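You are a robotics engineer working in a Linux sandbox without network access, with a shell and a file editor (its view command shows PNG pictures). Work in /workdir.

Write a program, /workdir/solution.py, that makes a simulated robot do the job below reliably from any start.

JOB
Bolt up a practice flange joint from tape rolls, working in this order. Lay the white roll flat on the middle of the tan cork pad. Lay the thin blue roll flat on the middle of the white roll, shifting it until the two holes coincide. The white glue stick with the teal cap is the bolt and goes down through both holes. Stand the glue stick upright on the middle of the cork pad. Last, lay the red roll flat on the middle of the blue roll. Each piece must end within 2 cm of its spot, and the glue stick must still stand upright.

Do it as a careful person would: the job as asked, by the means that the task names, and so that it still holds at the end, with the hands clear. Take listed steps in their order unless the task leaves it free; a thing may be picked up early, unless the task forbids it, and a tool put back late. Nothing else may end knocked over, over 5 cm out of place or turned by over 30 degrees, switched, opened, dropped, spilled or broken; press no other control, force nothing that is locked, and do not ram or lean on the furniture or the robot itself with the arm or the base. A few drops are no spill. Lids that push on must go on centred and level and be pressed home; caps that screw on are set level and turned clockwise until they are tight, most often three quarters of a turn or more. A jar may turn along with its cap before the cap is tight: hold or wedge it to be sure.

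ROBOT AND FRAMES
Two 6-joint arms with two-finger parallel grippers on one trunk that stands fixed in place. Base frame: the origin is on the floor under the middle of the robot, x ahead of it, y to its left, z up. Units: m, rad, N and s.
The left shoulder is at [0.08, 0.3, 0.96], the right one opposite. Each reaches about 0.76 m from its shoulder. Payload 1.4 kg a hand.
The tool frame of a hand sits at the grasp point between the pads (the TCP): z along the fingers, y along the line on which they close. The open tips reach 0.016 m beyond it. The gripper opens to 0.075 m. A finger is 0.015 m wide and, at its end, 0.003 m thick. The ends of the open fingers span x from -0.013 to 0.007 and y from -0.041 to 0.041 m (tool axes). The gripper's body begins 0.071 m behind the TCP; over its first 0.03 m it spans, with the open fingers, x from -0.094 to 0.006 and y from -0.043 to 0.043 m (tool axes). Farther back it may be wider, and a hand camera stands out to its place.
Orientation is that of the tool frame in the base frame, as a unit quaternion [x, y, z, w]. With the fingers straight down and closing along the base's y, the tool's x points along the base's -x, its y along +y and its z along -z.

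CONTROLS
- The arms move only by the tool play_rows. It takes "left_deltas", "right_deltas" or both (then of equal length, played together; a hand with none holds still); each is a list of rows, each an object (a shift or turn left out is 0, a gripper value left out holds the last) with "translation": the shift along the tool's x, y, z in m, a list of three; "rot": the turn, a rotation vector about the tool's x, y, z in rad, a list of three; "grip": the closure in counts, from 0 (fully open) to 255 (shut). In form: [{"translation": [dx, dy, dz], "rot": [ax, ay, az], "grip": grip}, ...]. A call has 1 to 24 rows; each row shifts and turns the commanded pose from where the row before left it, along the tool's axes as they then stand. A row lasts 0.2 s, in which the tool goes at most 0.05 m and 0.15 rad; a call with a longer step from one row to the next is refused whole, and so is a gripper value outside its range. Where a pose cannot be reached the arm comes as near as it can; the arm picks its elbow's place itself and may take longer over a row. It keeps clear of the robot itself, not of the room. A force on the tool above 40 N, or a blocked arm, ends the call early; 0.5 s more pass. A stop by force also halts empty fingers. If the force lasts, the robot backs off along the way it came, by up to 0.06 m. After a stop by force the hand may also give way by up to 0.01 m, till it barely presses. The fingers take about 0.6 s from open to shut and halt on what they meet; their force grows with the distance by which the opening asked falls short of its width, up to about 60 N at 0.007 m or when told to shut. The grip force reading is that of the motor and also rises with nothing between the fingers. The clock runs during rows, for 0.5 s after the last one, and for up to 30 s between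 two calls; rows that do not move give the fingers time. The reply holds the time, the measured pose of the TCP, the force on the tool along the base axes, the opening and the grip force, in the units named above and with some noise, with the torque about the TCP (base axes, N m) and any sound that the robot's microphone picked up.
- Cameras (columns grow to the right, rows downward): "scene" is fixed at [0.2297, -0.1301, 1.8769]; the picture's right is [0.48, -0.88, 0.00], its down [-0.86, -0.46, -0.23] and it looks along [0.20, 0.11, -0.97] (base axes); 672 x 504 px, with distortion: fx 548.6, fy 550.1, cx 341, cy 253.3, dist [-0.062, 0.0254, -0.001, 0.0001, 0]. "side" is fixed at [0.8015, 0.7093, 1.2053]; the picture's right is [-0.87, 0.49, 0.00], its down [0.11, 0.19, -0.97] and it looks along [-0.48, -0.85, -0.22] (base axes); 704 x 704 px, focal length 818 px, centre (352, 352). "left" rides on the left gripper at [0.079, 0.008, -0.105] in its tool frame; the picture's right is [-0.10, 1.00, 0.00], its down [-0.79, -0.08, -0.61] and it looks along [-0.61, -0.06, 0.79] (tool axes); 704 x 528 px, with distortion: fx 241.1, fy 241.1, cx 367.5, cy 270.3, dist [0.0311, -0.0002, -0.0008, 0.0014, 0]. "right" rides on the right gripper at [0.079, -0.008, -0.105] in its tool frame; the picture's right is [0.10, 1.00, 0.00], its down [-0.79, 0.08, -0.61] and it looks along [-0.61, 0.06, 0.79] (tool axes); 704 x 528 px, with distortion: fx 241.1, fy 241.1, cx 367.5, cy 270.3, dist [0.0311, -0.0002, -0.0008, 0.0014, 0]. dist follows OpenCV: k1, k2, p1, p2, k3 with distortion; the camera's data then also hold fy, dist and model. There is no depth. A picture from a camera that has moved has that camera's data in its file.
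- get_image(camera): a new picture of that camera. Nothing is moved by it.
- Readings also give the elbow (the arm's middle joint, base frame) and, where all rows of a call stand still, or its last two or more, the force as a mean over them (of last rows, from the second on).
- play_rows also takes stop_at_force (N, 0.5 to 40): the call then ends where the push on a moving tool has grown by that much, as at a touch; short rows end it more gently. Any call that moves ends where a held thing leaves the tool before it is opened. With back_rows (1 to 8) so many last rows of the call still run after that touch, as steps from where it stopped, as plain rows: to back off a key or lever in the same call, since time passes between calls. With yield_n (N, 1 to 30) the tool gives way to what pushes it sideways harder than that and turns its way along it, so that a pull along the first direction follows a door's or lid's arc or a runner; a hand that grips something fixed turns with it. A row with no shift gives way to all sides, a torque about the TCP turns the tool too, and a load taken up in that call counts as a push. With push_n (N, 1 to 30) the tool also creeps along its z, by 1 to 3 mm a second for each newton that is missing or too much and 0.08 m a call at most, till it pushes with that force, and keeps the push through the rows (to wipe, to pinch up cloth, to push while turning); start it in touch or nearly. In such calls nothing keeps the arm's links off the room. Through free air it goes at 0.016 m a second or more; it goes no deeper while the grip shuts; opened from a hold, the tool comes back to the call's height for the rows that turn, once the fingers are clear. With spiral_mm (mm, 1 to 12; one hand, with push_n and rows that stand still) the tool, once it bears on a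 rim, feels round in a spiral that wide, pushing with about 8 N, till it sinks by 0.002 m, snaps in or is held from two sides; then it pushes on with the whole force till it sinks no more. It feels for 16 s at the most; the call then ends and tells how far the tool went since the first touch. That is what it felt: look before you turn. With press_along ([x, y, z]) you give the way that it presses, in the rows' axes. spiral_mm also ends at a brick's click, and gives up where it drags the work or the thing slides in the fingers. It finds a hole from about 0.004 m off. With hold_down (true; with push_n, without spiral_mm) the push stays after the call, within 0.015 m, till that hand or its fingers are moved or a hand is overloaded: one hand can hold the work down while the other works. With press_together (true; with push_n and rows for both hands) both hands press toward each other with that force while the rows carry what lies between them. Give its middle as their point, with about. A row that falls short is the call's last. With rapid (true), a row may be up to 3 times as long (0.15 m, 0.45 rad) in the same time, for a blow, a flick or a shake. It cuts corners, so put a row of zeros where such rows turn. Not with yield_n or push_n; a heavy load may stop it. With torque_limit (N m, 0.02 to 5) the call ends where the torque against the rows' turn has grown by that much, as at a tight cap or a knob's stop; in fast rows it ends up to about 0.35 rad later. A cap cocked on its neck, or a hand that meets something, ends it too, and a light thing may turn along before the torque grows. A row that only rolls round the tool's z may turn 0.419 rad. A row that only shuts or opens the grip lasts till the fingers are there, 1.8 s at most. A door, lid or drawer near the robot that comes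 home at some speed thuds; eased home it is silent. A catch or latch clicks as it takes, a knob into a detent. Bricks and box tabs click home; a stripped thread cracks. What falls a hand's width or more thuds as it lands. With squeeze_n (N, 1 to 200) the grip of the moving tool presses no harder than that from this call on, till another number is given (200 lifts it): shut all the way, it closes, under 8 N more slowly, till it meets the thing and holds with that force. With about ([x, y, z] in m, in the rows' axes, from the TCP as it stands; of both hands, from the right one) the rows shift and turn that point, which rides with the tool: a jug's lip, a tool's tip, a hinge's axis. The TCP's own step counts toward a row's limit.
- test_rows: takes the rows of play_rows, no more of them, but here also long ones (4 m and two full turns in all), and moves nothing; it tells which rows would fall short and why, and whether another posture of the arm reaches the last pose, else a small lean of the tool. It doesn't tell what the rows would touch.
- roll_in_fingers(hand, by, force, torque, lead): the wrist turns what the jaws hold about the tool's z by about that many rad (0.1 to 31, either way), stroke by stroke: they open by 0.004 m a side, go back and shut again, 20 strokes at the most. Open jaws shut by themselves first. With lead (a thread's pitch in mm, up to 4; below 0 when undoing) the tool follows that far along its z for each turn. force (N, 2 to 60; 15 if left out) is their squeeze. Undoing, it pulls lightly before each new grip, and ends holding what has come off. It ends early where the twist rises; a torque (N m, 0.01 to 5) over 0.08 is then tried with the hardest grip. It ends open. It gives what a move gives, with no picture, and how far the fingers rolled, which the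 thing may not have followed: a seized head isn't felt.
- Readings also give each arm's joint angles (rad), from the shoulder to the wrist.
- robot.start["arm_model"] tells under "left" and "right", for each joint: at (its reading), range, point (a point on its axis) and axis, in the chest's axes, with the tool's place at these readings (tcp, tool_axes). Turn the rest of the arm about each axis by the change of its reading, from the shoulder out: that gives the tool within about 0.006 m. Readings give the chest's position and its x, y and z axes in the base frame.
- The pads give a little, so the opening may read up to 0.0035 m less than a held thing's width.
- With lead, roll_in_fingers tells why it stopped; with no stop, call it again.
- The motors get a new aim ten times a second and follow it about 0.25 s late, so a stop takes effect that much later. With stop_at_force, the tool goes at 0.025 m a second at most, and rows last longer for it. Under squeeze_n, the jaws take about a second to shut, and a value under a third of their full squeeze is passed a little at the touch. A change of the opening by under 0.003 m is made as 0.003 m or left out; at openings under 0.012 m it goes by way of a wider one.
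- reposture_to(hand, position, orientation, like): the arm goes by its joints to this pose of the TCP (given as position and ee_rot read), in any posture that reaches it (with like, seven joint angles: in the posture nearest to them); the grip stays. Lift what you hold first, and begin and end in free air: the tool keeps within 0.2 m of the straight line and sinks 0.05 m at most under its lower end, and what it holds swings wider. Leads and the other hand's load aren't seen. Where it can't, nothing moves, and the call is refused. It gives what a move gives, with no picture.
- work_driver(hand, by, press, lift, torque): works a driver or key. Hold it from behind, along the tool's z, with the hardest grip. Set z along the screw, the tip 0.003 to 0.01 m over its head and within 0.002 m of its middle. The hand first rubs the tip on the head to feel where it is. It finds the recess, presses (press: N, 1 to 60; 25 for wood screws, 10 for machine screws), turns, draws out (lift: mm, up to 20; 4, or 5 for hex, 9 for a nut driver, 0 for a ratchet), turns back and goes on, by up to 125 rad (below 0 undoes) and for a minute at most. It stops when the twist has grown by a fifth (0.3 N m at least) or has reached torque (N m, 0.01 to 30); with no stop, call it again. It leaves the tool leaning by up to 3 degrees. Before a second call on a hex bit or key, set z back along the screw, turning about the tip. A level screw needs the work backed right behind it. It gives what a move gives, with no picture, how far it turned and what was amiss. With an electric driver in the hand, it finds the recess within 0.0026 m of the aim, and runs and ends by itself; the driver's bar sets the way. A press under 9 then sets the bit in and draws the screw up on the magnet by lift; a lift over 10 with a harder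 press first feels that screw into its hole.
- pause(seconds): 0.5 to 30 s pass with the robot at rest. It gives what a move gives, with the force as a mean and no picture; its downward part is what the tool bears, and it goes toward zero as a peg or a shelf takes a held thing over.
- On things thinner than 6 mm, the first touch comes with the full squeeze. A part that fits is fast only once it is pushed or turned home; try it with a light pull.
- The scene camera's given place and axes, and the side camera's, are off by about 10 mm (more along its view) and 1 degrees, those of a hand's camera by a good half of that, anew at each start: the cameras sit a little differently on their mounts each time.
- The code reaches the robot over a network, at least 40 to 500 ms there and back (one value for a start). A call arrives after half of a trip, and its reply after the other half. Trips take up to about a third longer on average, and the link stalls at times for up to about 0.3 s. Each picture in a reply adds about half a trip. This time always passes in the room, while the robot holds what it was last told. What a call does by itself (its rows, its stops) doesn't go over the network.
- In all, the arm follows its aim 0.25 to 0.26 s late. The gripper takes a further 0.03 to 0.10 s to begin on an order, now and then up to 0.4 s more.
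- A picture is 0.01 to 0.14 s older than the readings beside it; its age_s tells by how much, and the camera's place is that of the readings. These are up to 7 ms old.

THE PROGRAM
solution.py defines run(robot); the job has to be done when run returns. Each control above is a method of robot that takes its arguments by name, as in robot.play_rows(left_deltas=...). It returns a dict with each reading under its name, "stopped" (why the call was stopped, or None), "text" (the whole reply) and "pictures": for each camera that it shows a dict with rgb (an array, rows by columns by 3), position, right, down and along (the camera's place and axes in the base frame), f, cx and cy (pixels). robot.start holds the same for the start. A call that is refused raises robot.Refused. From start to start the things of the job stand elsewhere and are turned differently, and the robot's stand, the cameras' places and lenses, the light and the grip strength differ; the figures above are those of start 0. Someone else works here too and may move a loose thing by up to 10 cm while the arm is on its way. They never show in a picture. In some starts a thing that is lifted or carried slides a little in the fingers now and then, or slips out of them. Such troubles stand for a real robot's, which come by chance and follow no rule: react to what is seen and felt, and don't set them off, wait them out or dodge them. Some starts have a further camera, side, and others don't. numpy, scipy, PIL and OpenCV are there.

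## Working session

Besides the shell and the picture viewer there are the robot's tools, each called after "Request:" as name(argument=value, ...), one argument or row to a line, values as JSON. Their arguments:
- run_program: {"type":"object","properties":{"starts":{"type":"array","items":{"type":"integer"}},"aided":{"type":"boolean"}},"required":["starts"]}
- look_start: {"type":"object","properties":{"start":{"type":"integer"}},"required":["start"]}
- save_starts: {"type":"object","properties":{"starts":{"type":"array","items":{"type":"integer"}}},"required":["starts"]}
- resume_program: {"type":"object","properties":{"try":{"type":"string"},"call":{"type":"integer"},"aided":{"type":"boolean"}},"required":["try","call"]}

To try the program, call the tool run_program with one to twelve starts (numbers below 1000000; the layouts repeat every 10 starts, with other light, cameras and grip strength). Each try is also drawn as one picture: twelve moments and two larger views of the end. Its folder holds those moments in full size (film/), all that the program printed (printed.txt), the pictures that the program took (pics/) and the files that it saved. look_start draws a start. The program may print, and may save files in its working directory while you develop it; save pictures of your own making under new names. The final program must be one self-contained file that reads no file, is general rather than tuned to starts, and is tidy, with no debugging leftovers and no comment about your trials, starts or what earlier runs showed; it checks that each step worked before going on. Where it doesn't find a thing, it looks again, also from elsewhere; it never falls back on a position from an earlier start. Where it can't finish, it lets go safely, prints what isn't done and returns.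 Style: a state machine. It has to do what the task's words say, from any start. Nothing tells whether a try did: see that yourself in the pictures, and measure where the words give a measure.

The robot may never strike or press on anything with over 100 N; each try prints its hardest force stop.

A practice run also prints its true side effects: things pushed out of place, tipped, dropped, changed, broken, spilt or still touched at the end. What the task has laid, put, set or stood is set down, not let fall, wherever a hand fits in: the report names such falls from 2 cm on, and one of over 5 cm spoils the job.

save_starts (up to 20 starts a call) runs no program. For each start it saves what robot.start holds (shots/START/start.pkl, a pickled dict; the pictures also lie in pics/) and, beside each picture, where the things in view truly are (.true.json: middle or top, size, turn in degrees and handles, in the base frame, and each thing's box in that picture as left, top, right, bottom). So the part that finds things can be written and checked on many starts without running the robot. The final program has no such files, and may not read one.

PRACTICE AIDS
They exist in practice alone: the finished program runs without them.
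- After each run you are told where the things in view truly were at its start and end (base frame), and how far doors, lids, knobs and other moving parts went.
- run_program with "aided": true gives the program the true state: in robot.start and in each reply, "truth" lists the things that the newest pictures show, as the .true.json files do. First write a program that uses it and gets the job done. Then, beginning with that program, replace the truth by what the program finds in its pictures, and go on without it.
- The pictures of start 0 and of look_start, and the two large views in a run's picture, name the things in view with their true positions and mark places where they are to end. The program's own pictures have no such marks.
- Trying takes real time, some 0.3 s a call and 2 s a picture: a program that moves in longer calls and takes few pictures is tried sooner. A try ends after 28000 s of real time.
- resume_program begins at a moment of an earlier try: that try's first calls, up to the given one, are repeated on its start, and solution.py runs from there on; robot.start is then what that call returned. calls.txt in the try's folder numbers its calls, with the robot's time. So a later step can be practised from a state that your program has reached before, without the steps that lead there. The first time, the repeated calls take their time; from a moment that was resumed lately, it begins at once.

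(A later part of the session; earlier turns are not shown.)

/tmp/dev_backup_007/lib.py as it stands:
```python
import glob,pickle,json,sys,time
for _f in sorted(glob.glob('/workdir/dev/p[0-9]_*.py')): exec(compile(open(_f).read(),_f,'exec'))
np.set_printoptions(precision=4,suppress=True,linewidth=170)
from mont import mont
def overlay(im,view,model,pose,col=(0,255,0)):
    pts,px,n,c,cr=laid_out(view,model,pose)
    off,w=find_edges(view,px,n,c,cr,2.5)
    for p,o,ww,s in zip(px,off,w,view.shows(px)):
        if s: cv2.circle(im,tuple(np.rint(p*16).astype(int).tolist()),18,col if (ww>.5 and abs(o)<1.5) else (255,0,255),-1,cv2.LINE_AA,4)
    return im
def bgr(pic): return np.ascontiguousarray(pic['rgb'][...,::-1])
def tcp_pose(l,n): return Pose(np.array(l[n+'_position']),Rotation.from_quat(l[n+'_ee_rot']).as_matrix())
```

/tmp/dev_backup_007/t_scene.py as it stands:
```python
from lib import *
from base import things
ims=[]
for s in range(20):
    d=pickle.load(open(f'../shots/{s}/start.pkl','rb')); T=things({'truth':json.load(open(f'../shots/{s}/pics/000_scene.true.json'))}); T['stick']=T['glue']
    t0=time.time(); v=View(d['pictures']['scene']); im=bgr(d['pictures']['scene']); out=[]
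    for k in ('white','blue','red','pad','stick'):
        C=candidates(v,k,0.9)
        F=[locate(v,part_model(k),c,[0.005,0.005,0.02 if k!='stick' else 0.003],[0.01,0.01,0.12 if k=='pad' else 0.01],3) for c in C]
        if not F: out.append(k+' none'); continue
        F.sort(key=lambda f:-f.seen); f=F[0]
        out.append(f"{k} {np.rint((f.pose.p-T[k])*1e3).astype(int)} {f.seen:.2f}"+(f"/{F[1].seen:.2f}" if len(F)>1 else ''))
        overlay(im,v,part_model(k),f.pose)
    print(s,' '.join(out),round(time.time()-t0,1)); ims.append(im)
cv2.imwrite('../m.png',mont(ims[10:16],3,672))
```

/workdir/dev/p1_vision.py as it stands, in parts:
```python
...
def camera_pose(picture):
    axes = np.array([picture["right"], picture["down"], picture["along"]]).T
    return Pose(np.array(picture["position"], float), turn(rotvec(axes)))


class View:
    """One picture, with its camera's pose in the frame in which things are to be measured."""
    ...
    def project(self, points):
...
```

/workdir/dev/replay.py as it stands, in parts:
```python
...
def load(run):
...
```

```bash
cd /workdir/dev; cat shim.py; cat show.sh; cat rp.py; cat t_find.py; tail -80 ../runs/011_start13/dbg.txt | cut -c1-220
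```

```text
# ---- dev shim
import time as _t, pickle as _pk
np.set_printoptions(precision=4,suppress=True,linewidth=170)
_N=[0]; _P=[]
import builtins as _b
def print(*a):
    t=' '.join(map(str,a)); open('dbg.txt','a').write(t+'\n')
    if t[:1] not in ' [' and not t.startswith(('Took','Set the')) and _P.count(t)<2: _b.print(t[:110])
    _P.append(t)
def _ov(view,items,tag):
    im=np.ascontiguousarray(view.rgb[...,::-1]).clip(0,255).astype(np.uint8)
    im[view.hidden>0]=im[view.hidden>0]*0.75
    for name,pose in items:
        pts,px,n,c,cr=laid_out(view,part_model(name),pose); off,w=find_edges(view,px,n,c,cr,2.5)
        for p,o,ww,s in zip(px,off,w,view.shows(px)):
            if s: cv2.circle(im,tuple(np.rint(p*16).astype(int).tolist()),18,(0,255,0) if (ww>.5 and abs(o)<1.5) else (255,0,255),-1,cv2.LINE_AA,4)
    _N[0]+=1; cv2.imwrite(f'ov{_N[0]:03d}_{tag}.jpg',im,[1,85]); return _N[0]
def _mm(v): return np.rint(np.asarray(v)*1e3).astype(int)
def _dg(v): return np.degrees(v).round(1)
_look=Hand.look; _hs=Hand.sight; _ch=Hand.check_hold; _SEEN=[]; _DATA=[]
_fs=lambda f:f'{f.share:.2f}/{f.shown} s{f.surprise:.0f}'+('' if f.clear else ' **')
def hs(h,view,model,known):
    f=_hs(h,view,model,known); _SEEN.append((known,f)); return f
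def look(h,view,bench,target=None):
    _SEEN.clear(); o=h.offset.copy(); f=_look(h,view,bench,target); view.camera=h.pose@h.mount
    S={[k for k,p in bench.parts.items() if p is kn][0]:ff for kn,ff in _SEEN}
    n=_ov(view,[(k,ff.pose) for k,ff in S.items()],target or 'look')
    print(f'    ov{n}',' | '.join(('T ' if k==target else '')+k+' '+_fs(ff)+(f' {_mm(ff.pose.p-bench.parts[k].p)}' if k==target else '') for k,ff in S.items()),'do',_mm((h.offset-o)[:3]),_dg((h.offset-o)[3:]))
    return f
def ch(h,view,bench):
    e=h.pose@h.hold; f=_ch(h,view,bench); n=_ov(view,[(h.held,f.pose)],'held') if not f.clear or f.surprise>3 else ''
    print(f'    ov{n} held {h.held}',_fs(f),_mm(f.pose.p-e.p),_dg(rotvec(swing(e.axis,f.pose.axis))),'w',h.width); return f
Hand.sight=hs; Hand.look=look; Hand.check_hold=ch
_mt=Bench.map_things
def mt(self,view):
    n=_ov(view,list(self.parts.items()),'scene'); _mt(self,view)
    print(f'    ov{n} map',{k:_mm(p.p).tolist()+([round(float(np.degrees(p.lean)))] if p.lean>.03 else []) for k,p in self.parts.items()},'miss',{k:round(float(self.miss(k))*1e3,1) for k in STEPS if self.miss(k)<.05})
Bench.map_things=mt
_play=Hand.play; _CALLS=[0]
def _wrap(name):
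    f=getattr(Job,name)
    def g(self):
        t=_t.process_time(); p=self.plan
        if name in('pick','place','drag'):
            z=p.tool.axis; rad=p.tool.p-p.hand.shoulder
            print(f"[{_CALLS[0]}] {name} {p.name} {p.hand.side} cost {p.cost:.2f} tilt {np.degrees(np.arccos(-z[2])):.0f} off {np.degrees(np.arctan2(z[1],z[0])-np.arctan2(rad[1],rad[0])):.0f} roll {np.degrees(np.arcsin(p.tool.R[2,1])):.0f} slack {p.hand.slack(p.tool)*1e3:.0f} goal {_mm(p.goal.p)}")
        elif name!='choose': print(f'[{_CALLS[0]}] {name}')
        r=f(self)
        if name in('pick','place','drag','align'): print('    offsets',[(_mm(h.offset[:3]).tolist(),_dg(h.offset[3:]).tolist()) for h in self.hands if name=='align' or h is p.hand],f'cpu {_t.process_time()-t:.0f}')
        return r
    setattr(Job,name,g)
for _n in('get_ready','survey','align','search','choose','pick','place','drag','recover','give_up'): _wrap(_n)
_move=Hand.move
def move(self,goal,*a,**k):
    c=_CALLS[0]; _move(self,goal,*a,**k)
    if VERBOSE: print(f'      move {_CALLS[0]-c} calls err {_mm(self.pose.p-goal.p)} {_dg(rotvec(self.pose.R@goal.R.T))} w {self.width} droop {_mm(self.droop)}')
Hand.move=move
_td=Job.touch_down
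def td(hand,tool):
    c=_CALLS[0]; _td(hand,tool); print(f'      touch {_CALLS[0]-c} calls at {_mm(hand.pose.p-tool.p)} hold {_mm(hand.hold.p)} lean {_dg((hand.pose@hand.hold).lean)}')
Job.touch_down=staticmethod(td)
class _Rob:
    def __init__(s,r): s._r=r; s.start=r.start; s.Refused=r.Refused; s.log=[]
    def __getattr__(s,n):
        def f(**k):
            _CALLS[0]+=1; r=getattr(s._r,n)(**k)
            s.log.append((n,k,{a:({c:{x:y for x,y in p.items() if x!='rgb'} for c,p in b.items()} if a=='pictures' else b) for a,b in r.items()}))
            if r.get('stopped') or 'heard' in r.get('text',''): print(f'    !! call {_CALLS[0]}',r.get('stopped'),[l for l in r['text'].split('\n') if 'heard' in l])
            return r
        return f
VERBOSE=True
_run=run
def run(robot):
    r=_Rob(robot)
    try: _run(r)
    finally:
        _pk.dump(dict(start={a:({c:{x:y for x,y in p.items() if x!='rgb'} for c,p in b.items()} if a=='pictures' else b) for a,b in robot.start.items()},log=r.log),open('log.pkl','wb'))
        print(' cpu',round(_t.process_time()),'calls',_CALLS[0])
#!/bin/bash
# show.sh RUN FROM TO [m]: the debug lines between two call numbers
awk -v a=$2 -v b=$3 '/^\[[0-9]+\]/{n=substr($1,2,length($1)-2)+0} n>=a && n<=b' /workdir/runs/$1/dbg.txt | if [ "$4" = m ]; then cat; else grep -v '^      move'; fi | grep -v -E '^\[[0-9]+\] (survey|recover)|offsets|^Took|^Set the' | uniq | cut -c1-230
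"""Replays a run's logged replies through a solution file up to a call; gives the live Job for inspection."""
from replay import *
def upto(run,call,sol=None):
    sol=sol or run+'/solution.py'
    g=module(sol); g['print']=lambda *a:None; d=load(run); d['log']=d['log'][:call]; rob=Fake(d); job=g['Job'](rob)
    try: job.run()
    except End: pass
    return g,job,rob
def pic_at(run,call):
    d=load(run); r=d['log'][call-1][2]; (c,p),=r['pictures'].items(); return dict(p,rgb=cv2.imread(p['file'])[...,::-1])
"""t_find.py RUN... : follows the overhead pictures of a run with the present finder (arm masks from the logged readings)."""
import lib
from lib import *
from replay import load
class R: pass
def follow(run,calls=None,show=True):
    d=load(run); r=R(); r.start=d['start']; hands=[Hand(r,n) for n in('left','right')]; b=Bench(); cam=None; out=[]
    for h in hands: h.doubt=spread(.025,.01)
    for i,(n,k,rep) in enumerate(d['log']):
        if 'left_position' in rep:
            for h in hands: h.read(rep)
        if k.get('camera')!='scene': continue
        p=rep['pictures']['scene']; p=dict(p,rgb=cv2.imread(p['file'])[...,::-1]); cam=cam or overhead_pose(p); v=View(p,cam)
        held=[h for h in hands if .01<h.width<.029]
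        if held: continue
        if calls and i+1>calls: break
        for h in hands: h.hide_in(v)
        t0=time.time(); T=[]; _t=Bench.tumbled_fits
        def tf(s,v,name,dd): T.append(name); return _t(s,v,name,dd)
        Bench.tumbled_fits=tf; SH={}; _c=lib.convincing
        def conv(name,f): SH.setdefault(name+('' if f.pose.level else '~'),[]).append(round(float(f.share),2)); return _c(name,f)
        lib.convincing=conv
        for name in (*reversed(STEPS),'pad'):
            b.update(v,name)
        Bench.tumbled_fits=_t; lib.convincing=_c; T=' '.join(f'{k}{sorted(SH[k])[::-1][:2]}' for k in SH if 'stick' in k or '~' in k)
        im=bgr(p)
        for k,q in b.parts.items(): overlay(im,v,b.model(k,q),q)
        cv2.imwrite(f'/tmp/ov/{run.split("/")[-1]}_{i+1}.png',im)
        b.map_things(v)
        s=' '.join(f"{k[0]}{','.join(map(str,np.rint(q.p*1e3).astype(int).tolist()))}"+('' if q.level else f' lean {np.degrees(q.lean):.0f}') for k,q in b.parts.items())
        if not out or len(s)!=len(out[-1][0]) or 'lean' in s: print(run[-10:],i+1,s,T,round(time.time()-t0,1),flush=True)
        out.append((s,T))
if __name__=='__main__':
    for a in sys.argv[1:]:
        a,_,c=a.partition(':'); follow('/workdir/runs/'+a,int(c) if c else None,2)
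Took the red roll with the right hand.
    offsets [([-4, 10, 8], [-2.0, -4.6, 1.6])] cpu 3
[237] survey
    ov59 map {'pad': [644, -98, 904], 'white': [649, -95, 932], 'blue': [653, -97, 968], 'stick': [1160, 188, 923, 75]} miss {'white': 5.3, 'blue': 4.8}
[238] place red right cost 2.99 tilt 58 off 14 roll -1 slack 45 goal [600  60 924]
    ov held red 0.94/64 s1 [ 6  4 -2] [ 6.6 -4.3  0. ] w 0.0164
    ov60 stick 0.00/9 s0 ** | pad 0.00/0 s0 ** | white 0.00/0 s0 ** do [0 0 0] [0. 0. 0.]
      move 2 calls err [ 1  0 -1] [-0.1  0.2  0.3] w 0.0152 droop [  2 -28  29 -40   2   0]
    ov held red 0.97/64 s0 [ 0  0 -1] [ 0.6 -1.9  0. ] w 0.0152
    ov61 pad 0.00/5 s0 ** | stick 0.00/3 s0 ** | white 0.00/0 s0 ** do [0 0 0] [0. 0. 0.]
      move 1 calls err [ 0  1 -1] [-0.1  0.1 -0.2] w 0.0152 droop [  0 -30  30 -41   5  -4]
    ov held red 0.98/64 s0 [0 0 0] [ 0.  -0.1 -0. ] w 0.0152
    ov62 pad 0.00/9 s0 ** | white 0.00/0 s0 ** | blue 0.00/0 s0 ** do [0 0 0] [0. 0. 0.]
      move 4 calls err [-1  0 -1] [-0.2  0.4  0.1] w 0.0152 droop [  1 -16  -4 -24   2  -4]
    ov held red 0.96/65 s0 [0 0 0] [-0.6  0.1  0. ] w 0.0152
    ov63 stick 0.26/76 s8 ** | pad 0.00/5 s0 ** | white 0.00/0 s0 ** do [0 0 0] [0. 0. 0.]
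      move 2 calls err [1 0 0] [ 0.1 -0.1  0. ] w 0.0152 droop [  0 -20  -2 -13   0  -5]
      touch 1 calls at [1 1 5] hold [ 16 -43  18] lean 1.1
      move 1 calls err [3 1 7] [ 0.4 -1.  -0. ] w 0.0352 droop [  1 -22  23 -18   4  -2]
Set the red roll down.
    offsets [([-4, 10, 8], [-2.0, -4.6, 1.6])] cpu 3
[255] survey
    ov64 map {'pad': [644, -98, 904], 'white': [649, -95, 932], 'blue': [654, -96, 968], 'stick': [1160, 188, 923, 75], 'red': [603, 67, 924]} miss {'white': 5.3, 'blue': 5.0}
Trouble: no way to bring the glue stick to its place.
[257] recover
[257] survey
    ov65 map {'pad': [644, -98, 904], 'white': [649, -95, 932], 'blue': [654, -96, 968], 'stick': [1160, 188, 923, 75], 'red': [603, 67, 924]} miss {'white': 5.3, 'blue': 5.0}
Trouble: no way to bring the glue stick to its place.
[258] recover
[258] survey
    ov66 map {'pad': [644, -98, 904], 'white': [649, -95, 932], 'blue': [654, -96, 968], 'stick': [1160, 188, 923, 75], 'red': [603, 67, 924]} miss {'white': 5.3, 'blue': 5.0}
Trouble: no way to bring the glue stick to its place.
[259] recover
[259] survey
    ov67 map {'pad': [644, -98, 904], 'white': [649, -95, 932], 'blue': [654, -96, 968], 'stick': [1160, 188, 923, 75], 'red': [603, 67, 924]} miss {'white': 5.3, 'blue': 5.0}
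Trouble: no way to bring the glue stick to its place.
[260] recover
[260] survey
    ov68 map {'pad': [644, -98, 904], 'white': [649, -95, 932], 'blue': [654, -96, 968], 'stick': [1160, 188, 923, 75], 'red': [603, 67, 924]} miss {'white': 5.3, 'blue': 5.0}
Trouble: no way to bring the glue stick to its place.
[261] recover
[261] survey
    ov69 map {'pad': [644, -98, 904], 'white': [649, -95, 932], 'blue': [654, -96, 968], 'stick': [1160, 188, 923, 75], 'red': [603, 67, 924]} miss {'white': 5.3, 'blue': 5.0}
Trouble: no way to bring the glue stick to its place.
[262] recover
[262] survey
    ov70 map {'pad': [644, -98, 904], 'white': [649, -95, 932], 'blue': [654, -96, 968], 'stick': [1160, 188, 923, 75], 'red': [603, 67, 924]} miss {'white': 5.3, 'blue': 5.0}
Trouble: no way to bring the glue stick to its place.
[263] recover
[263] survey
    ov71 map {'pad': [644, -98, 904], 'white': [649, -95, 932], 'blue': [654, -96, 968], 'stick': [1160, 188, 923, 75], 'red': [603, 67, 924]} miss {'white': 5.3, 'blue': 5.0}
Trouble: no way to bring the glue stick to its place.
[264] recover
[264] survey
    ov72 map {'pad': [644, -98, 904], 'white': [649, -95, 932], 'blue': [654, -96, 968], 'stick': [1160, 188, 923, 75], 'red': [603, 67, 924]} miss {'white': 5.3, 'blue': 5.0}
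Trouble: no way to bring the glue stick to its place.
[265] recover
[265] survey
    ov73 map {'pad': [644, -98, 904], 'white': [649, -95, 932], 'blue': [654, -96, 968], 'stick': [1160, 188, 923, 75], 'red': [603, 67, 924]} miss {'white': 5.3, 'blue': 5.0}
Trouble: no way to bring the glue stick to its place.
[266] recover
[266] survey
    ov74 map {'pad': [644, -98, 904], 'white': [649, -95, 932], 'blue': [654, -96, 968], 'stick': [1160, 188, 923, 75], 'red': [603, 67, 924]} miss {'white': 5.3, 'blue': 5.0}
Trouble: no way to bring the glue stick to its place.
[267] recover
[267] survey
    ov75 map {'pad': [644, -98, 904], 'white': [649, -95, 932], 'blue': [654, -96, 968], 'stick': [1160, 188, 923, 75], 'red': [603, 67, 924]} miss {'white': 5.3, 'blue': 5.0}
Trouble: no way to bring the glue stick to its place.
[268] recover
[268] survey
    ov76 map {'pad': [644, -98, 904], 'white': [649, -95, 932], 'blue': [654, -96, 968], 'stick': [1160, 188, 923, 75], 'red': [603, 67, 924]} miss {'white': 5.3, 'blue': 5.0}
Trouble: no way to bring the glue stick to its place.
[269] recover
[269] survey
    ov77 map {'pad': [644, -98, 904], 'white': [649, -95, 932], 'blue': [654, -96, 968], 'stick': [1160, 188, 923, 75], 'red': [603, 67, 924]} miss {'white': 5.3, 'blue': 5.0}
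Trouble: no way to bring the glue stick to its place.
[270] recover
[270] give_up
Not in place: glue stick, red roll.
 cpu 108 calls 270
```

View /workdir/runs/011_start13/film.png

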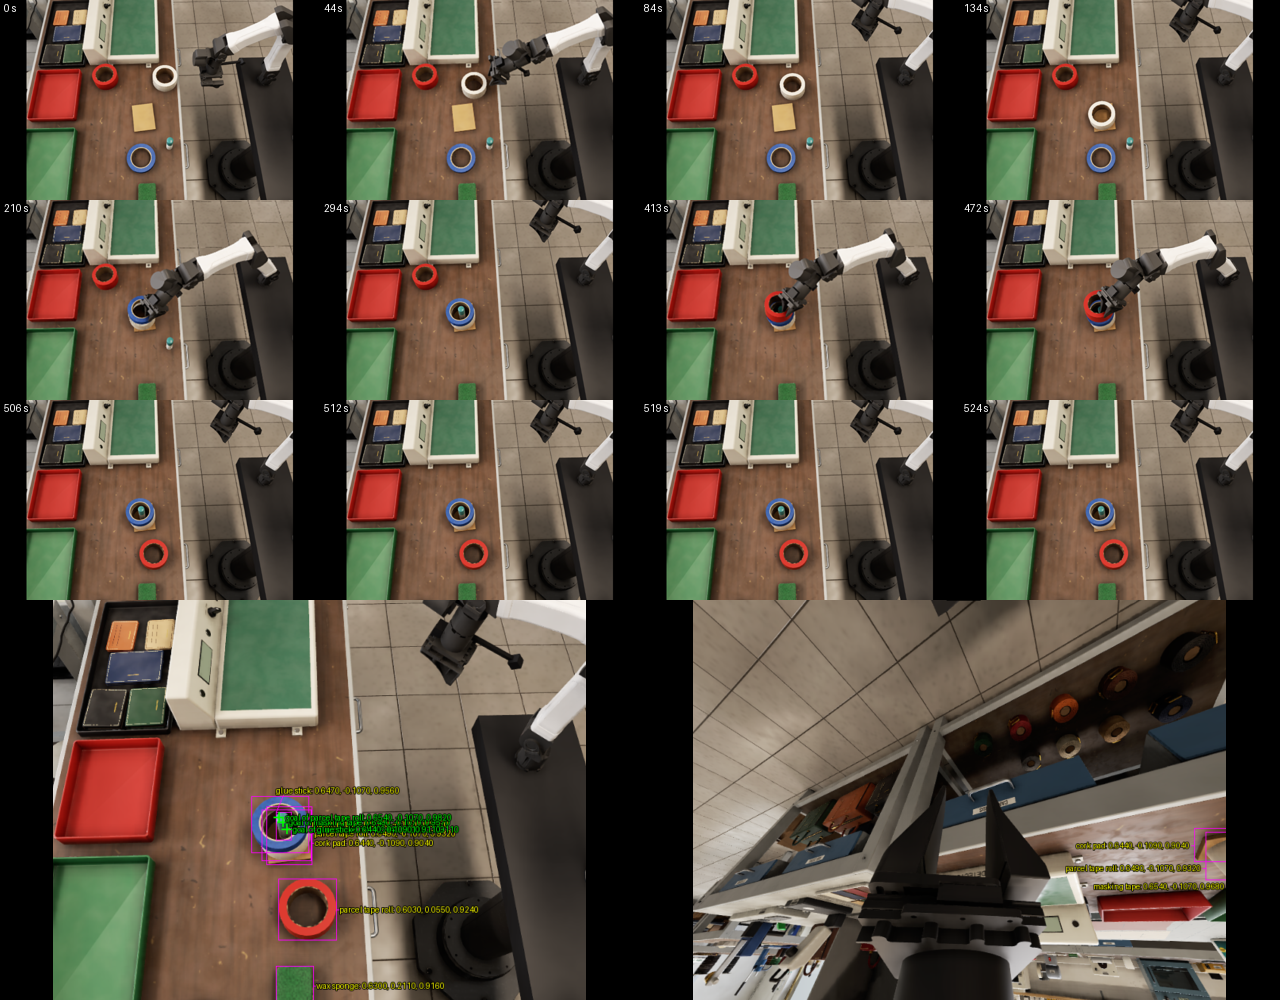

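```bash
cd /workdir/dev; ./show.sh 011_start13 120 238; echo; echo ==== 9; grep -n -B12 -A14 'Looking again' ../runs/011_start9/dbg.txt | grep -v '      move' | cut -c1-220 | head -60; echo === 19;  grep -n -B14 -A14 'held up' ../runs/011_start19/dbg.txt | cut -c1-220
```

```text
[120] pick stick right cost 2.19 tilt 65 off 2 roll 0 slack 108 goal [644 -98 956]
    ov30 T stick 0.94/81 s0 [0 0 0] | blue 0.88/54 s1 | white 0.93/40 s0 do [-1 -1  1] [ 0.  -0.1 -0.9]
    ov31 T stick 0.94/86 s0 [0 0 0] | blue 0.97/46 s0 | white 0.89/42 s0 do [0 0 0] [ 0.  -0.  -0.1]
    ov32 T stick 0.83/86 s0 [0 0 0] | white 0.86/44 s0 | blue 1.00/41 s0 do [0 0 0] [ 0.  -0.   0.1]
    ov held stick 0.91/74 s0 [ 2  2 -4] [ 1.4 -2.2 -0. ] w 0.0234
    ov33 map {'red': [813, -289, 924], 'pad': [644, -98, 904], 'white': [649, -95, 932], 'blue': [653, -96, 968]} miss {'white': 5.3, 'blue': 4.9}
[133] place stick right cost 1.46 tilt 64 off 2 roll 0 slack 54 goal [644 -98 957]
    ov held stick 0.85/78 s1 [-2 -1 -6] [-1.9  0.6 -0. ] w 0.0234
    ov34 T blue 0.91/62 s0 [0 0 0] | red 0.93/54 s0 | white 0.45/15 s0 ** do [-1  0  1] [-0.5  0.7  0.6]
    ov held stick 0.89/78 s0 [0 0 0] [ 0.1  0.3 -0. ] w 0.0234
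    ov35 T blue 0.91/55 s0 [0 0 0] | red 0.98/53 s0 | white 0.45/13 s0 ** do [0 0 0] [-0.1  0.1  0.1]
    ov held stick 0.87/20 s0 [1 0 0] [ 0.  -0.5  0. ] w 0.0234
    ov36 T blue 1.00/64 s0 [0 1 0] | white 0.77/50 s0 | red 0.94/53 s0 do [ 0 -1  0] [-0.1 -0.  -0.1]
      touch 2 calls at [ 2  2 -1] hold [50 -1 21] lean 1.3
    ov37 map {'red': [813, -289, 924], 'pad': [644, -98, 904], 'white': [649, -95, 932], 'blue': [653, -96, 968], 'stick': [648, -97, 956]} miss {'white': 5.3, 'blue': 4.9, 'stick': 4.6}
[152] drag red right cost 19.25 tilt 70 off -12 roll 28 slack 2 goal [ 696 -264  924]
    ov38 T red 0.84/87 s0 [1 0 0] | pad 0.00/0 s0 ** | white 0.00/0 s0 ** do [-5  2  0] [-0.9  2.   0.2]
    ov39 T red 0.87/80 s0 [0 0 0] | pad 0.00/0 s0 ** | white 0.00/0 s0 ** do [0 0 0] [-0.1  0.2  0. ]
    ov40 T red 0.85/78 s1 [2 1 1] | pad 0.00/0 s0 ** | white 0.00/0 s0 ** do [-2 -1 -1] [-0.1 -0.1  0.3]
Drew the red roll nearer.
    ov41 map {'red': [752, -278, 924], 'pad': [644, -98, 904], 'white': [649, -95, 932], 'blue': [653, -96, 968], 'stick': [648, -97, 956]} miss {'white': 5.3, 'blue': 4.9, 'stick': 4.6}
[169] drag red right cost 10.02 tilt 62 off -12 roll 26 slack 20 goal [ 694 -266  924]
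    ov42 T red 0.94/97 s0 [0 0 0] | pad 0.00/0 s0 ** | white 0.00/0 s0 ** do [ 2 -1  1] [ 0.4 -0.  -0. ]
    ov43 T red 0.93/92 s0 [0 0 0] | pad 0.00/0 s0 ** | white 0.00/0 s0 ** do [0 0 0] [0.  0.1 0. ]
    ov44 T red 0.96/74 s0 [0 0 0] | pad 0.00/0 s0 ** | white 0.00/0 s0 ** do [0 0 0] [-0.  0.  0.]
Drew the red roll nearer.
    ov45 map {'red': [707, -270, 924], 'pad': [644, -98, 904], 'white': [649, -95, 932], 'blue': [653, -96, 968], 'stick': [648, -97, 956]} miss {'white': 5.3, 'blue': 4.9, 'stick': 4.6}
[185] pick red right cost 1.92 tilt 59 off 15 roll 0 slack 43 goal [ 653  -96 1005]
    ov46 T red 0.83/86 s0 [ 0 -1  0] | white 0.93/54 s1 | blue 0.99/68 s0 do [ 4 -2  1] [ 0.1 -2.1 -0.9]
    ov47 T red 0.85/92 s1 [ 0 -2  0] | blue 1.00/68 s0 | white 0.90/66 s0 do [0 2 0] [ 0.1 -0.1  0.1]
    ov48 T red 0.74/71 s1 [0 2 0] | white 0.88/52 s1 | blue 0.89/48 s0 do [ 0 -2  0] [ 0.1 -0.  -0. ]
    ov held red 0.91/62 s1 [ 1  1 -4] [ 6.6 -2.8 -0.1] w 0.0194
    ov49 map {'pad': [644, -98, 904], 'white': [649, -95, 932], 'blue': [653, -96, 968], 'stick': [648, -97, 956]} miss {'white': 5.3, 'blue': 5.0, 'stick': 4.6}
[198] place red right cost 2.83 tilt 60 off 16 roll -5 slack 39 goal [ 653  -96 1010]
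    ov held red 0.92/63 s0 [3 2 1] [ 0.  -4.1 -0.3] w 0.0172
    ov50 T blue 0.90/104 s0 [ 0 -1  0] | stick 0.76/28 s0 | white 0.40/23 s0 ** do [ 3  1 -1] [ 0.9 -0.5  0.2]
    ov held red 0.94/63 s0 [0 0 0] [ 0.1 -0.4 -0. ] w 0.017
    ov51 T blue 0.88/97 s1 [ 0 -2  0] | stick 0.69/38 s0 | white 0.40/24 s0 ** do [ 0  1 -1] [ 0.2 -0.   0. ]
    ov held red 0.96/63 s0 [0 0 0] [-0.   0.2  0. ] w 0.017
    ov52 T blue 0.90/101 s0 [0 0 0] | stick 0.72/34 s0 | white 0.48/25 s0 ** do [0 0 0] [ 0. -0. -0.]
    ov held red 0.96/63 s0 [0 0 0] [ 0.2 -0.3 -0. ] w 0.017
    ov53 T blue 0.91/83 s0 [-1  1  0] | white 0.53/45 s0 ** | pad 0.55/12 s0 ** do [ 0 -1  0] [-0.1 -0.1 -0.1]
      touch 2 calls at [1 1 0] hold [ 16 -42  14] lean 6.8
    ov54 map {'pad': [644, -98, 904], 'white': [649, -95, 932], 'blue': [653, -97, 968], 'red': [655, -95, 1005]} miss {'white': 5.3, 'blue': 4.8, 'red': 2.7}
[217] search
Looking again for the glue stick.
    ov55 map {'pad': [644, -98, 904], 'white': [649, -95, 932], 'blue': [653, -97, 968], 'red': [655, -95, 1005]} miss {'white': 5.3, 'blue': 4.8, 'red': 2.9}
[218] search
Looking again for the glue stick.
[224] pick red right cost 5.16 tilt 59 off 13 roll -0 slack 29 goal [600  60 924]
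    ov56 T red 0.92/97 s0 [ 0 -1  0] | blue 0.82/58 s0 | white 0.73/21 s0 do [-1  0  1] [-0.2  0.1  0. ]
    ov57 T red 0.92/88 s0 [0 0 0] | blue 0.79/62 s0 | white 0.79/27 s0 do [0 0 0] [ 0.  -0.  -0.2]
    ov58 T red 0.81/72 s0 [0 0 0] | blue 0.82/70 s0 | white 0.85/45 s0 do [ 0  0 -1] [ 0.1 -0.   0.2]
    ov held red 0.84/62 s1 [ 0  2 -1] [ 1.  -0.4  0. ] w 0.0185
    ov59 map {'pad': [644, -98, 904], 'white': [649, -95, 932], 'blue': [653, -97, 968], 'stick': [1160, 188, 923, 75]} miss {'white': 5.3, 'blue': 4.8}
[238] place red right cost 2.99 tilt 58 off 14 roll -1 slack 45 goal [600  60 924]
    ov held red 0.94/64 s1 [ 6  4 -2] [ 6.6 -4.3  0. ] w 0.0164
    ov60 stick 0.00/9 s0 ** | pad 0.00/0 s0 ** | white 0.00/0 s0 ** do [0 0 0] [0. 0. 0.]
    ov held red 0.97/64 s0 [ 0  0 -1] [ 0.6 -1.9  0. ] w 0.0152
    ov61 pad 0.00/5 s0 ** | stick 0.00/3 s0 ** | white 0.00/0 s0 ** do [0 0 0] [0. 0. 0.]
    ov held red 0.98/64 s0 [0 0 0] [ 0.  -0.1 -0. ] w 0.0152
    ov62 pad 0.00/9 s0 ** | white 0.00/0 s0 ** | blue 0.00/0 s0 ** do [0 0 0] [0. 0. 0.]
    ov held red 0.96/65 s0 [0 0 0] [-0.6  0.1  0. ] w 0.0152
    ov63 stick 0.26/76 s8 ** | pad 0.00/5 s0 ** | white 0.00/0 s0 ** do [0 0 0] [0. 0. 0.]
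      touch 1 calls at [1 1 5] hold [ 16 -43  18] lean 1.1

==== 9
130-    ov39 T blue 0.95/104 s0 [0 0 0] | stick 0.81/32 s1 | white 0.35/11 s0 ** do [-1  0 -1] [-0.1  0.1 -0.1]
132-    ov held red 0.83/60 s0 [0 0 0] [ 0.1 -0.3 -0. ] w 0.0229
133-    ov40 T blue 0.90/78 s0 [ 0 -1  0] | white 0.61/37 s0 | pad 0.14/5 s0 ** do [0 1 0] [-0.   0.1 -0.1]
135-      touch 1 calls at [1 0 1] hold [14 43 10] lean 0.5
137-Set the red roll down.
138-    offsets [([-6, -17, 0], [1.2, -0.1, -2.4])] cpu 4
139-[160] survey
140-    ov41 map {'pad': [617, -46, 904], 'white': [621, -44, 932], 'blue': [624, -48, 968], 'red': [624, -46, 1005]} miss {'white': 4.3, 'blue': 4.5, 'red': 1.5}
141-[162] search
142:Looking again for the glue stick.
143-[162] survey
144-    ov42 map {'pad': [617, -46, 904], 'white': [621, -44, 932], 'blue': [624, -48, 968], 'red': [624, -46, 1005]} miss {'white': 4.3, 'blue': 4.5, 'red': 1.5}
145-[163] search
146:Looking again for the glue stick.
147-[169] survey
148-    ov43 map {'pad': [617, -46, 904], 'white': [621, -44, 932], 'blue': [624, -48, 968], 'red': [624, -46, 1005]} miss {'white': 4.3, 'blue': 4.5, 'red': 1.5}
149-[170] search
150:Looking again for the glue stick.
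151-[176] survey
152-    ov44 map {'pad': [617, -46, 904], 'white': [621, -44, 932], 'blue': [624, -48, 968], 'red': [624, -46, 1005], 'stick': [620, -49, 956]} miss {'white': 4.3, 'blue': 4.5, 'stick': 4.9, 'red': 1.5}
153-The joint is done.
154- cpu 92 calls 177
=== 19
102-    ov30 T red 0.93/120 s0 [0 0 0] | pad 0.00/0 s0 ** | white 0.00/0 s0 ** do [ 0  0 -1] [ 0.   0.1 -0. ]
103-      move 2 calls err [0 1 1] [-0.  -0.2 -0. ] w 0.0 droop [  2  16 -27  18  -2   2]
104-    ov31 T red 0.89/117 s1 [-1 -2  0] | pad 0.00/0 s0 ** | white 0.00/0 s0 ** do [0 3 0] [ 0.1 -0.2 -0.8]
105-      move 1 calls err [ 2  1 -4] [-0.   0.9 -0.1] w 0.0 droop [ 0  1 -5 -3 -1 -2]
106-Drew the red roll nearer.
107-    offsets [([27, 13, -1], [1.3, 0.2, -2.1])] cpu 2
108-[128] survey
109-    ov32 map {'red': [748, -180, 924], 'pad': [648, -14, 905], 'white': [652, -15, 933], 'blue': [653, -18, 969], 'stick': [653, -16, 957]} miss {'white': 4.1, 'blue': 3.3, 'stick': 5.3}
110-[131] pick red right cost 2.07 tilt 59 off -15 roll 0 slack 35 goal [ 653  -18 1005]
111-    ov33 T red 0.94/100 s0 [0 0 0] | pad 0.00/0 s0 ** | white 0.00/0 s0 ** do [ 1 -2  3] [-0.  -0.4 -0.2]
112-      move 1 calls err [0 1 2] [ 0.1 -0.3  0.2] w 0.0442 droop [ -5  13 -16   7   5   0]
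113-    ov34 T red 0.93/100 s0 [0 0 0] | pad 0.00/0 s0 ** | white 0.00/0 s0 ** do [0 1 0] [-0.  0. -0.]
114-      move 1 calls err [ 0 -1 -1] [ 0.1 -0.1 -0.1] w 0.0442 droop [ -4  16 -25  15   4  -2]
115-    ov35 T red 0.87/68 s0 [ 0 -1  0] | pad 0.00/0 s0 ** | white 0.00/0 s0 ** do [-1  1  0] [ 0.  -0.1 -0.3]
116:Trouble: the right hand is held up.
117-[141] recover
118-      move 1 calls err [ 0 -1  4] [ 0.1 -0.2 -0. ] w 0.023 droop [ -1 -11 -19 -20  -5   5]
119-[143] survey
120-    ov36 map {'pad': [648, -14, 905], 'white': [652, -15, 933], 'blue': [653, -18, 969], 'stick': [653, -16, 957]} miss {'white': 4.1, 'blue': 3.3, 'stick': 5.4}
121-[144] place red right cost 0.91 tilt 59 off -17 roll 0 slack 42 goal [ 653  -18 1005]
122-    ov held red 0.83/57 s0 [-2 -2 -1] [-0.6  0.8 -0. ] w 0.023
123-    ov37 T blue 0.80/96 s0 [0 0 0] | stick 0.73/30 s0 | white 0.10/8 s0 ** do [-3 -2 -1] [-0.2  0.1  0.4]
124-      move 4 calls err [ -1  -1 -11] [-0.4  1.   0.1] w 0.023 droop [ -2 -11 -30 -18   1   7]
125-    ov held red 0.86/57 s0 [0 0 1] [ 0.6 -0.9 -0. ] w 0.023
126-    ov38 T blue 0.86/82 s0 [ 0 -1  0] | stick 0.72/22 s1 | white 0.10/10 s0 ** do [-1  1 -1] [ 0.   0.  -0.1]
127-      move 4 calls err [-1 -1  1] [-0.1  0.2 -0.2] w 0.023 droop [ -2 -10 -20 -24   5   7]
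128-    ov held red 0.75/58 s0 [0 0 0] [-0.2 -0.2  0. ] w 0.023
129-    ov39 T blue 0.84/65 s0 [0 0 0] | white 0.38/17 s0 ** | pad 0.00/0 s0 ** do [0 0 0] [ 0.1 -0.   0.1]
130-      move 1 calls err [ 1  0 -1] [ 0.  -0.4  0. ] w 0.023 droop [ -2  -8 -30  -9   6   9]
```

```bash
cd /workdir/dev; python3 - <<'E'
import cv2,numpy as np,glob
from replay import load
ims=[]
for run,calls in (('011_start13',None),('011_start9',None),('011_start3',None),('011_start7',None),('011_start8',None),('011_start17',None),('011_start19',None)):
    d=load('/workdir/runs/'+run)
    sc=[(i+1,r['pictures']['scene']) for i,(n,k,r) in enumerate(d['log']) if k.get('camera')=='scene']
    want=217 if run=='011_start13' else sc[-1][0]
    i,p=min(sc,key=lambda a:abs(a[0]-want))
    im=cv2.imread(p['file'])
    # find red blob near the middle
    import lib
    v=lib.View(dict(p,rgb=im[...,::-1]),lib.camera_pose(p))
    pad={'3':(.644,-.109),'7':(.562,-.018),'8':(.539,-.062),'9':(.621,-.025)}[run[-1]]
    c=v.project(np.array([*pad,1.02])).astype(int)
    ims.append(cv2.resize(im[c[1]-55:c[1]+55,c[0]-55:c[0]+55],None,fx=3,fy=3,interpolation=cv2.INTER_CUBIC))
ims.append(ims[0]*0)
cv2.imwrite('/tmp/a.png',np.vstack([np.hstack(ims[:4]),np.hstack(ims[4:])]))
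E
```

```text
(no output)
```

View /tmp/a.png

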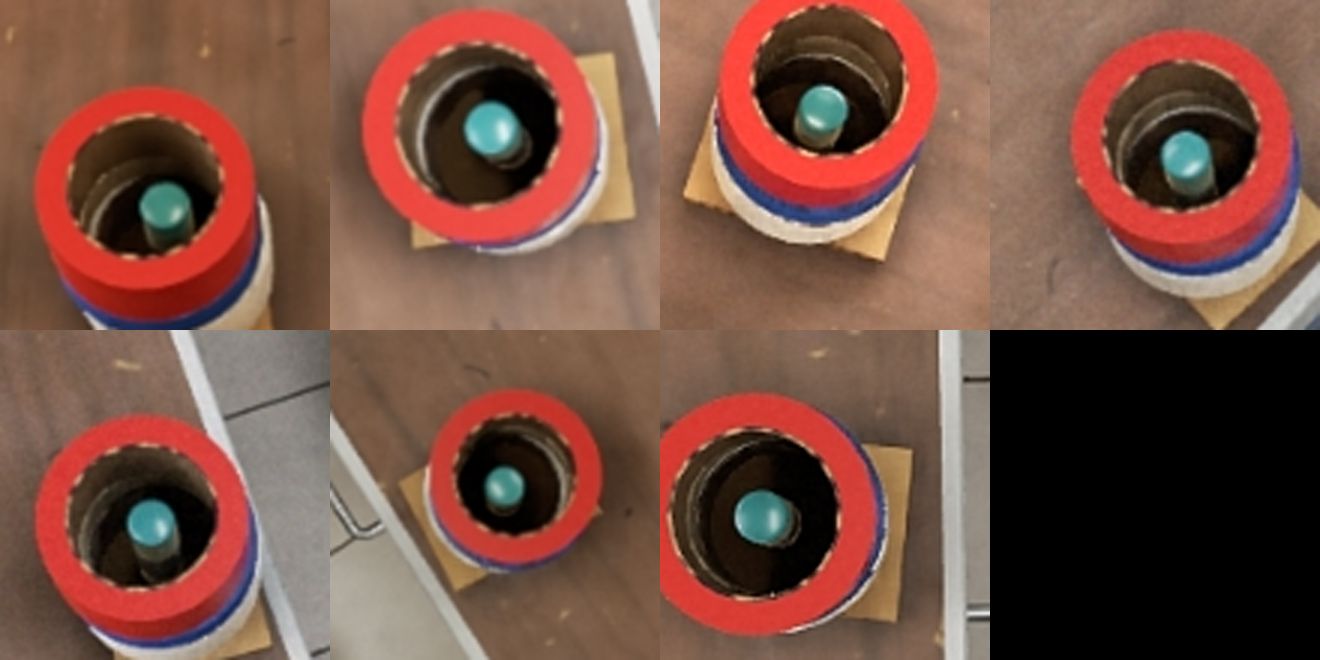

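```bash
cd /workdir/dev; cat calls.py; python3 calls.py 011_start19 134 156; cat lib.py | head -40; cat t_scene.py; cat ed.py
```

```text
"""calls.py RUN FROM TO"""
import sys,pickle,numpy as np
np.set_printoptions(precision=3,suppress=True,linewidth=200)
d=pickle.load(open(f'/workdir/runs/{sys.argv[1]}/log.pkl','rb'))
for i in range(int(sys.argv[2]),int(sys.argv[3])+1):
    n,k,r=d['log'][i-1]
    if n=='get_image': print(i,n,k['camera']); continue
    s='left' if 'left_deltas' in k else 'right'
    rows=k.get(s+'_deltas',[])
    print(i,n[:5],s[0],len(rows),'g',rows[-1].get('grip') if rows else '',{a:b for a,b in k.items() if 'deltas' not in a} or '',f"t {r['clock']:.1f}",r[s+'_position'],'w',r[s+'_width'],r[s+'_gripper_force'],'F',r[s+'_wrist_force'],'q',np.array(r[s+'_joint angles'])[[1,3,4]],(r['stopped'] or '')[:60],[l[:90] for l in r['text'].split('\n') if 'heard' in l or 'reach' in l or 'short' in l] or '')
134 get_image right
135 play_ r 1 g 105  t 270.9 [0.6876, -0.2299, 0.9837] w 0.0442 0.1 F [0.8, 0.1, -0.2] q [0.754 1.086 0.288]  
136 get_image right
137 play_ r 8 g 105  t 274.6 [0.7114, -0.2367, 0.9379] w 0.0442 0.2 F [-9.2, -0.8, -0.6] q [0.89  1.025 0.215]  
138 get_image right
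139 play_ r 1 g 255 {'squeeze_n': 200} t 276.9 [0.7125, -0.2364, 0.9394] w 0.023 56.9 F [-7.9, -1.0, 0.3] q [0.892 1.018 0.215]  
140 play_ r 3 g 255  t 278.5 [0.7092, -0.2393, 0.9505] w 0.023 56.6 F [-14.6, -1.2, -4.5] q [0.908 0.915 0.349]  
141 play_ r 2 g 255  t 279.9 [0.7117, -0.2373, 0.9469] w 0.023 57.3 F [-2.4, -1.4, -2.5] q [0.901 0.955 0.291]  
142 pause r 0 g  {'seconds': 1.0} t 281.8 [0.712, -0.239, 0.9477] w 0.023 57.0 F [10.3, 2.3, -1.3] q [0.901 0.955 0.291]  
143 play_ r 2 g 255  t 283.1 [0.7118, -0.2396, 0.9655] w 0.023 56.5 F [-9.2, -1.1, -6.0] q [0.895 0.894 0.354]  
144 get_image scene
145 play_ r 24 g 255  t 293.8 [0.6262, -0.0753, 1.0586] w 0.023 57.1 F [-5.0, -3.1, -3.9] q [0.682 0.904 0.55 ]  
146 get_image right
147 play_ r 2 g 255  t 296.5 [0.6345, -0.0693, 1.0614] w 0.023 56.7 F [-13.2, -7.0, -7.0] q [0.714 0.857 0.538]  
148 play_ r 2 g 255  t 298.0 [0.6333, -0.07, 1.0547] w 0.023 57.2 F [-6.0, -2.6, -2.7] q [0.714 0.873 0.539]  
149 play_ r 2 g 255  t 299.5 [0.6334, -0.0686, 1.0629] w 0.023 57.3 F [8.6, 4.7, 2.7] q [0.716 0.846 0.55 ]  
150 play_ r 1 g 255  t 300.6 [0.6326, -0.0702, 1.0467] w 0.023 56.7 F [10.3, 5.2, 2.7] q [0.712 0.897 0.525]  
151 get_image right
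152 play_ r 2 g 255  t 303.7 [0.6361, -0.0717, 1.0338] w 0.023 56.5 F [4.4, 3.0, 0.9] q [0.705 0.969 0.452]  
153 play_ r 1 g 255  t 304.8 [0.6357, -0.0698, 1.0303] w 0.023 57.4 F [-3.0, -1.9, -3.2] q [0.707 0.981 0.442]  
154 play_ r 1 g 255  t 305.9 [0.6343, -0.0715, 1.0257] w 0.023 56.9 F [6.3, 2.7, 1.0] q [0.705 0.993 0.443]  
155 play_ r 1 g 255  t 307.1 [0.6345, -0.0717, 1.0297] w 0.023 57.5 F [-5.3, -2.9, -4.8] q [0.707 0.977 0.454]  
156 get_image right
import glob,pickle,json,sys,time
for _f in sorted(glob.glob('/workdir/dev/p[0-9]_*.py')): exec(compile(open(_f).read(),_f,'exec'))
np.set_printoptions(precision=4,suppress=True,linewidth=170)
from mont import mont
def overlay(im,view,model,pose,col=(0,255,0)):
    pts,px,n,c,cr=laid_out(view,model,pose)
    off,w=find_edges(view,px,n,c,cr,2.5)
    for p,o,ww,s in zip(px,off,w,view.shows(px)):
        if s: cv2.circle(im,tuple(np.rint(p*16).astype(int).tolist()),18,col if (ww>.5 and abs(o)<1.5) else (255,0,255),-1,cv2.LINE_AA,4)
    return im
def bgr(pic): return np.ascontiguousarray(pic['rgb'][...,::-1])
def tcp_pose(l,n): return Pose(np.array(l[n+'_position']),Rotation.from_quat(l[n+'_ee_rot']).as_matrix())
from lib import *
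from base import things
import lib
for s in sys.argv[1:]:
    d=pickle.load(open(f'../shots/{s}/start.pkl','rb')); T=things({'truth':json.load(open(f'../shots/{s}/pics/000_scene.true.json'))}); T['stick']=T.pop('glue')
    t0=time.time(); p=d['pictures']['scene']; v=View(p,overhead_pose(p)); b=Bench(); out=[]; sh={}
    _c=lib.convincing
    def conv(name,f): sh.setdefault(name,[]).append(round(f.share,2)); return _c(name,f)
    lib.convincing=conv
    for k in ('red','stick','blue','white','pad'):
        f=b.find(v,k)
        if f: b.parts[k]=f
    lib.convincing=_c
    E={k:f.p-T[k] for k,f in b.parts.items()}; m=np.median(list(E.values()),axis=0)
    print(s,' '.join(f"{k} {int(np.linalg.norm(E[k]-m)*1e3) if k in E else 'MISSING'} {[float(x) for x in sh.get(k,[])]}" for k in T),round(time.time()-t0,1),flush=True)
def sub(path,a,b):
    s=open('/workdir/dev/'+path).read(); assert s.count(a)==1,(path,s.count(a),a); open('/workdir/dev/'+path,'w').write(s.replace(a,b))
def between(path,a,b,new):
    s=open('/workdir/dev/'+path).read(); i=s.index(a); j=s.index(b,i+1); open('/workdir/dev/'+path,'w').write(s[:i]+new+s[j:])
```

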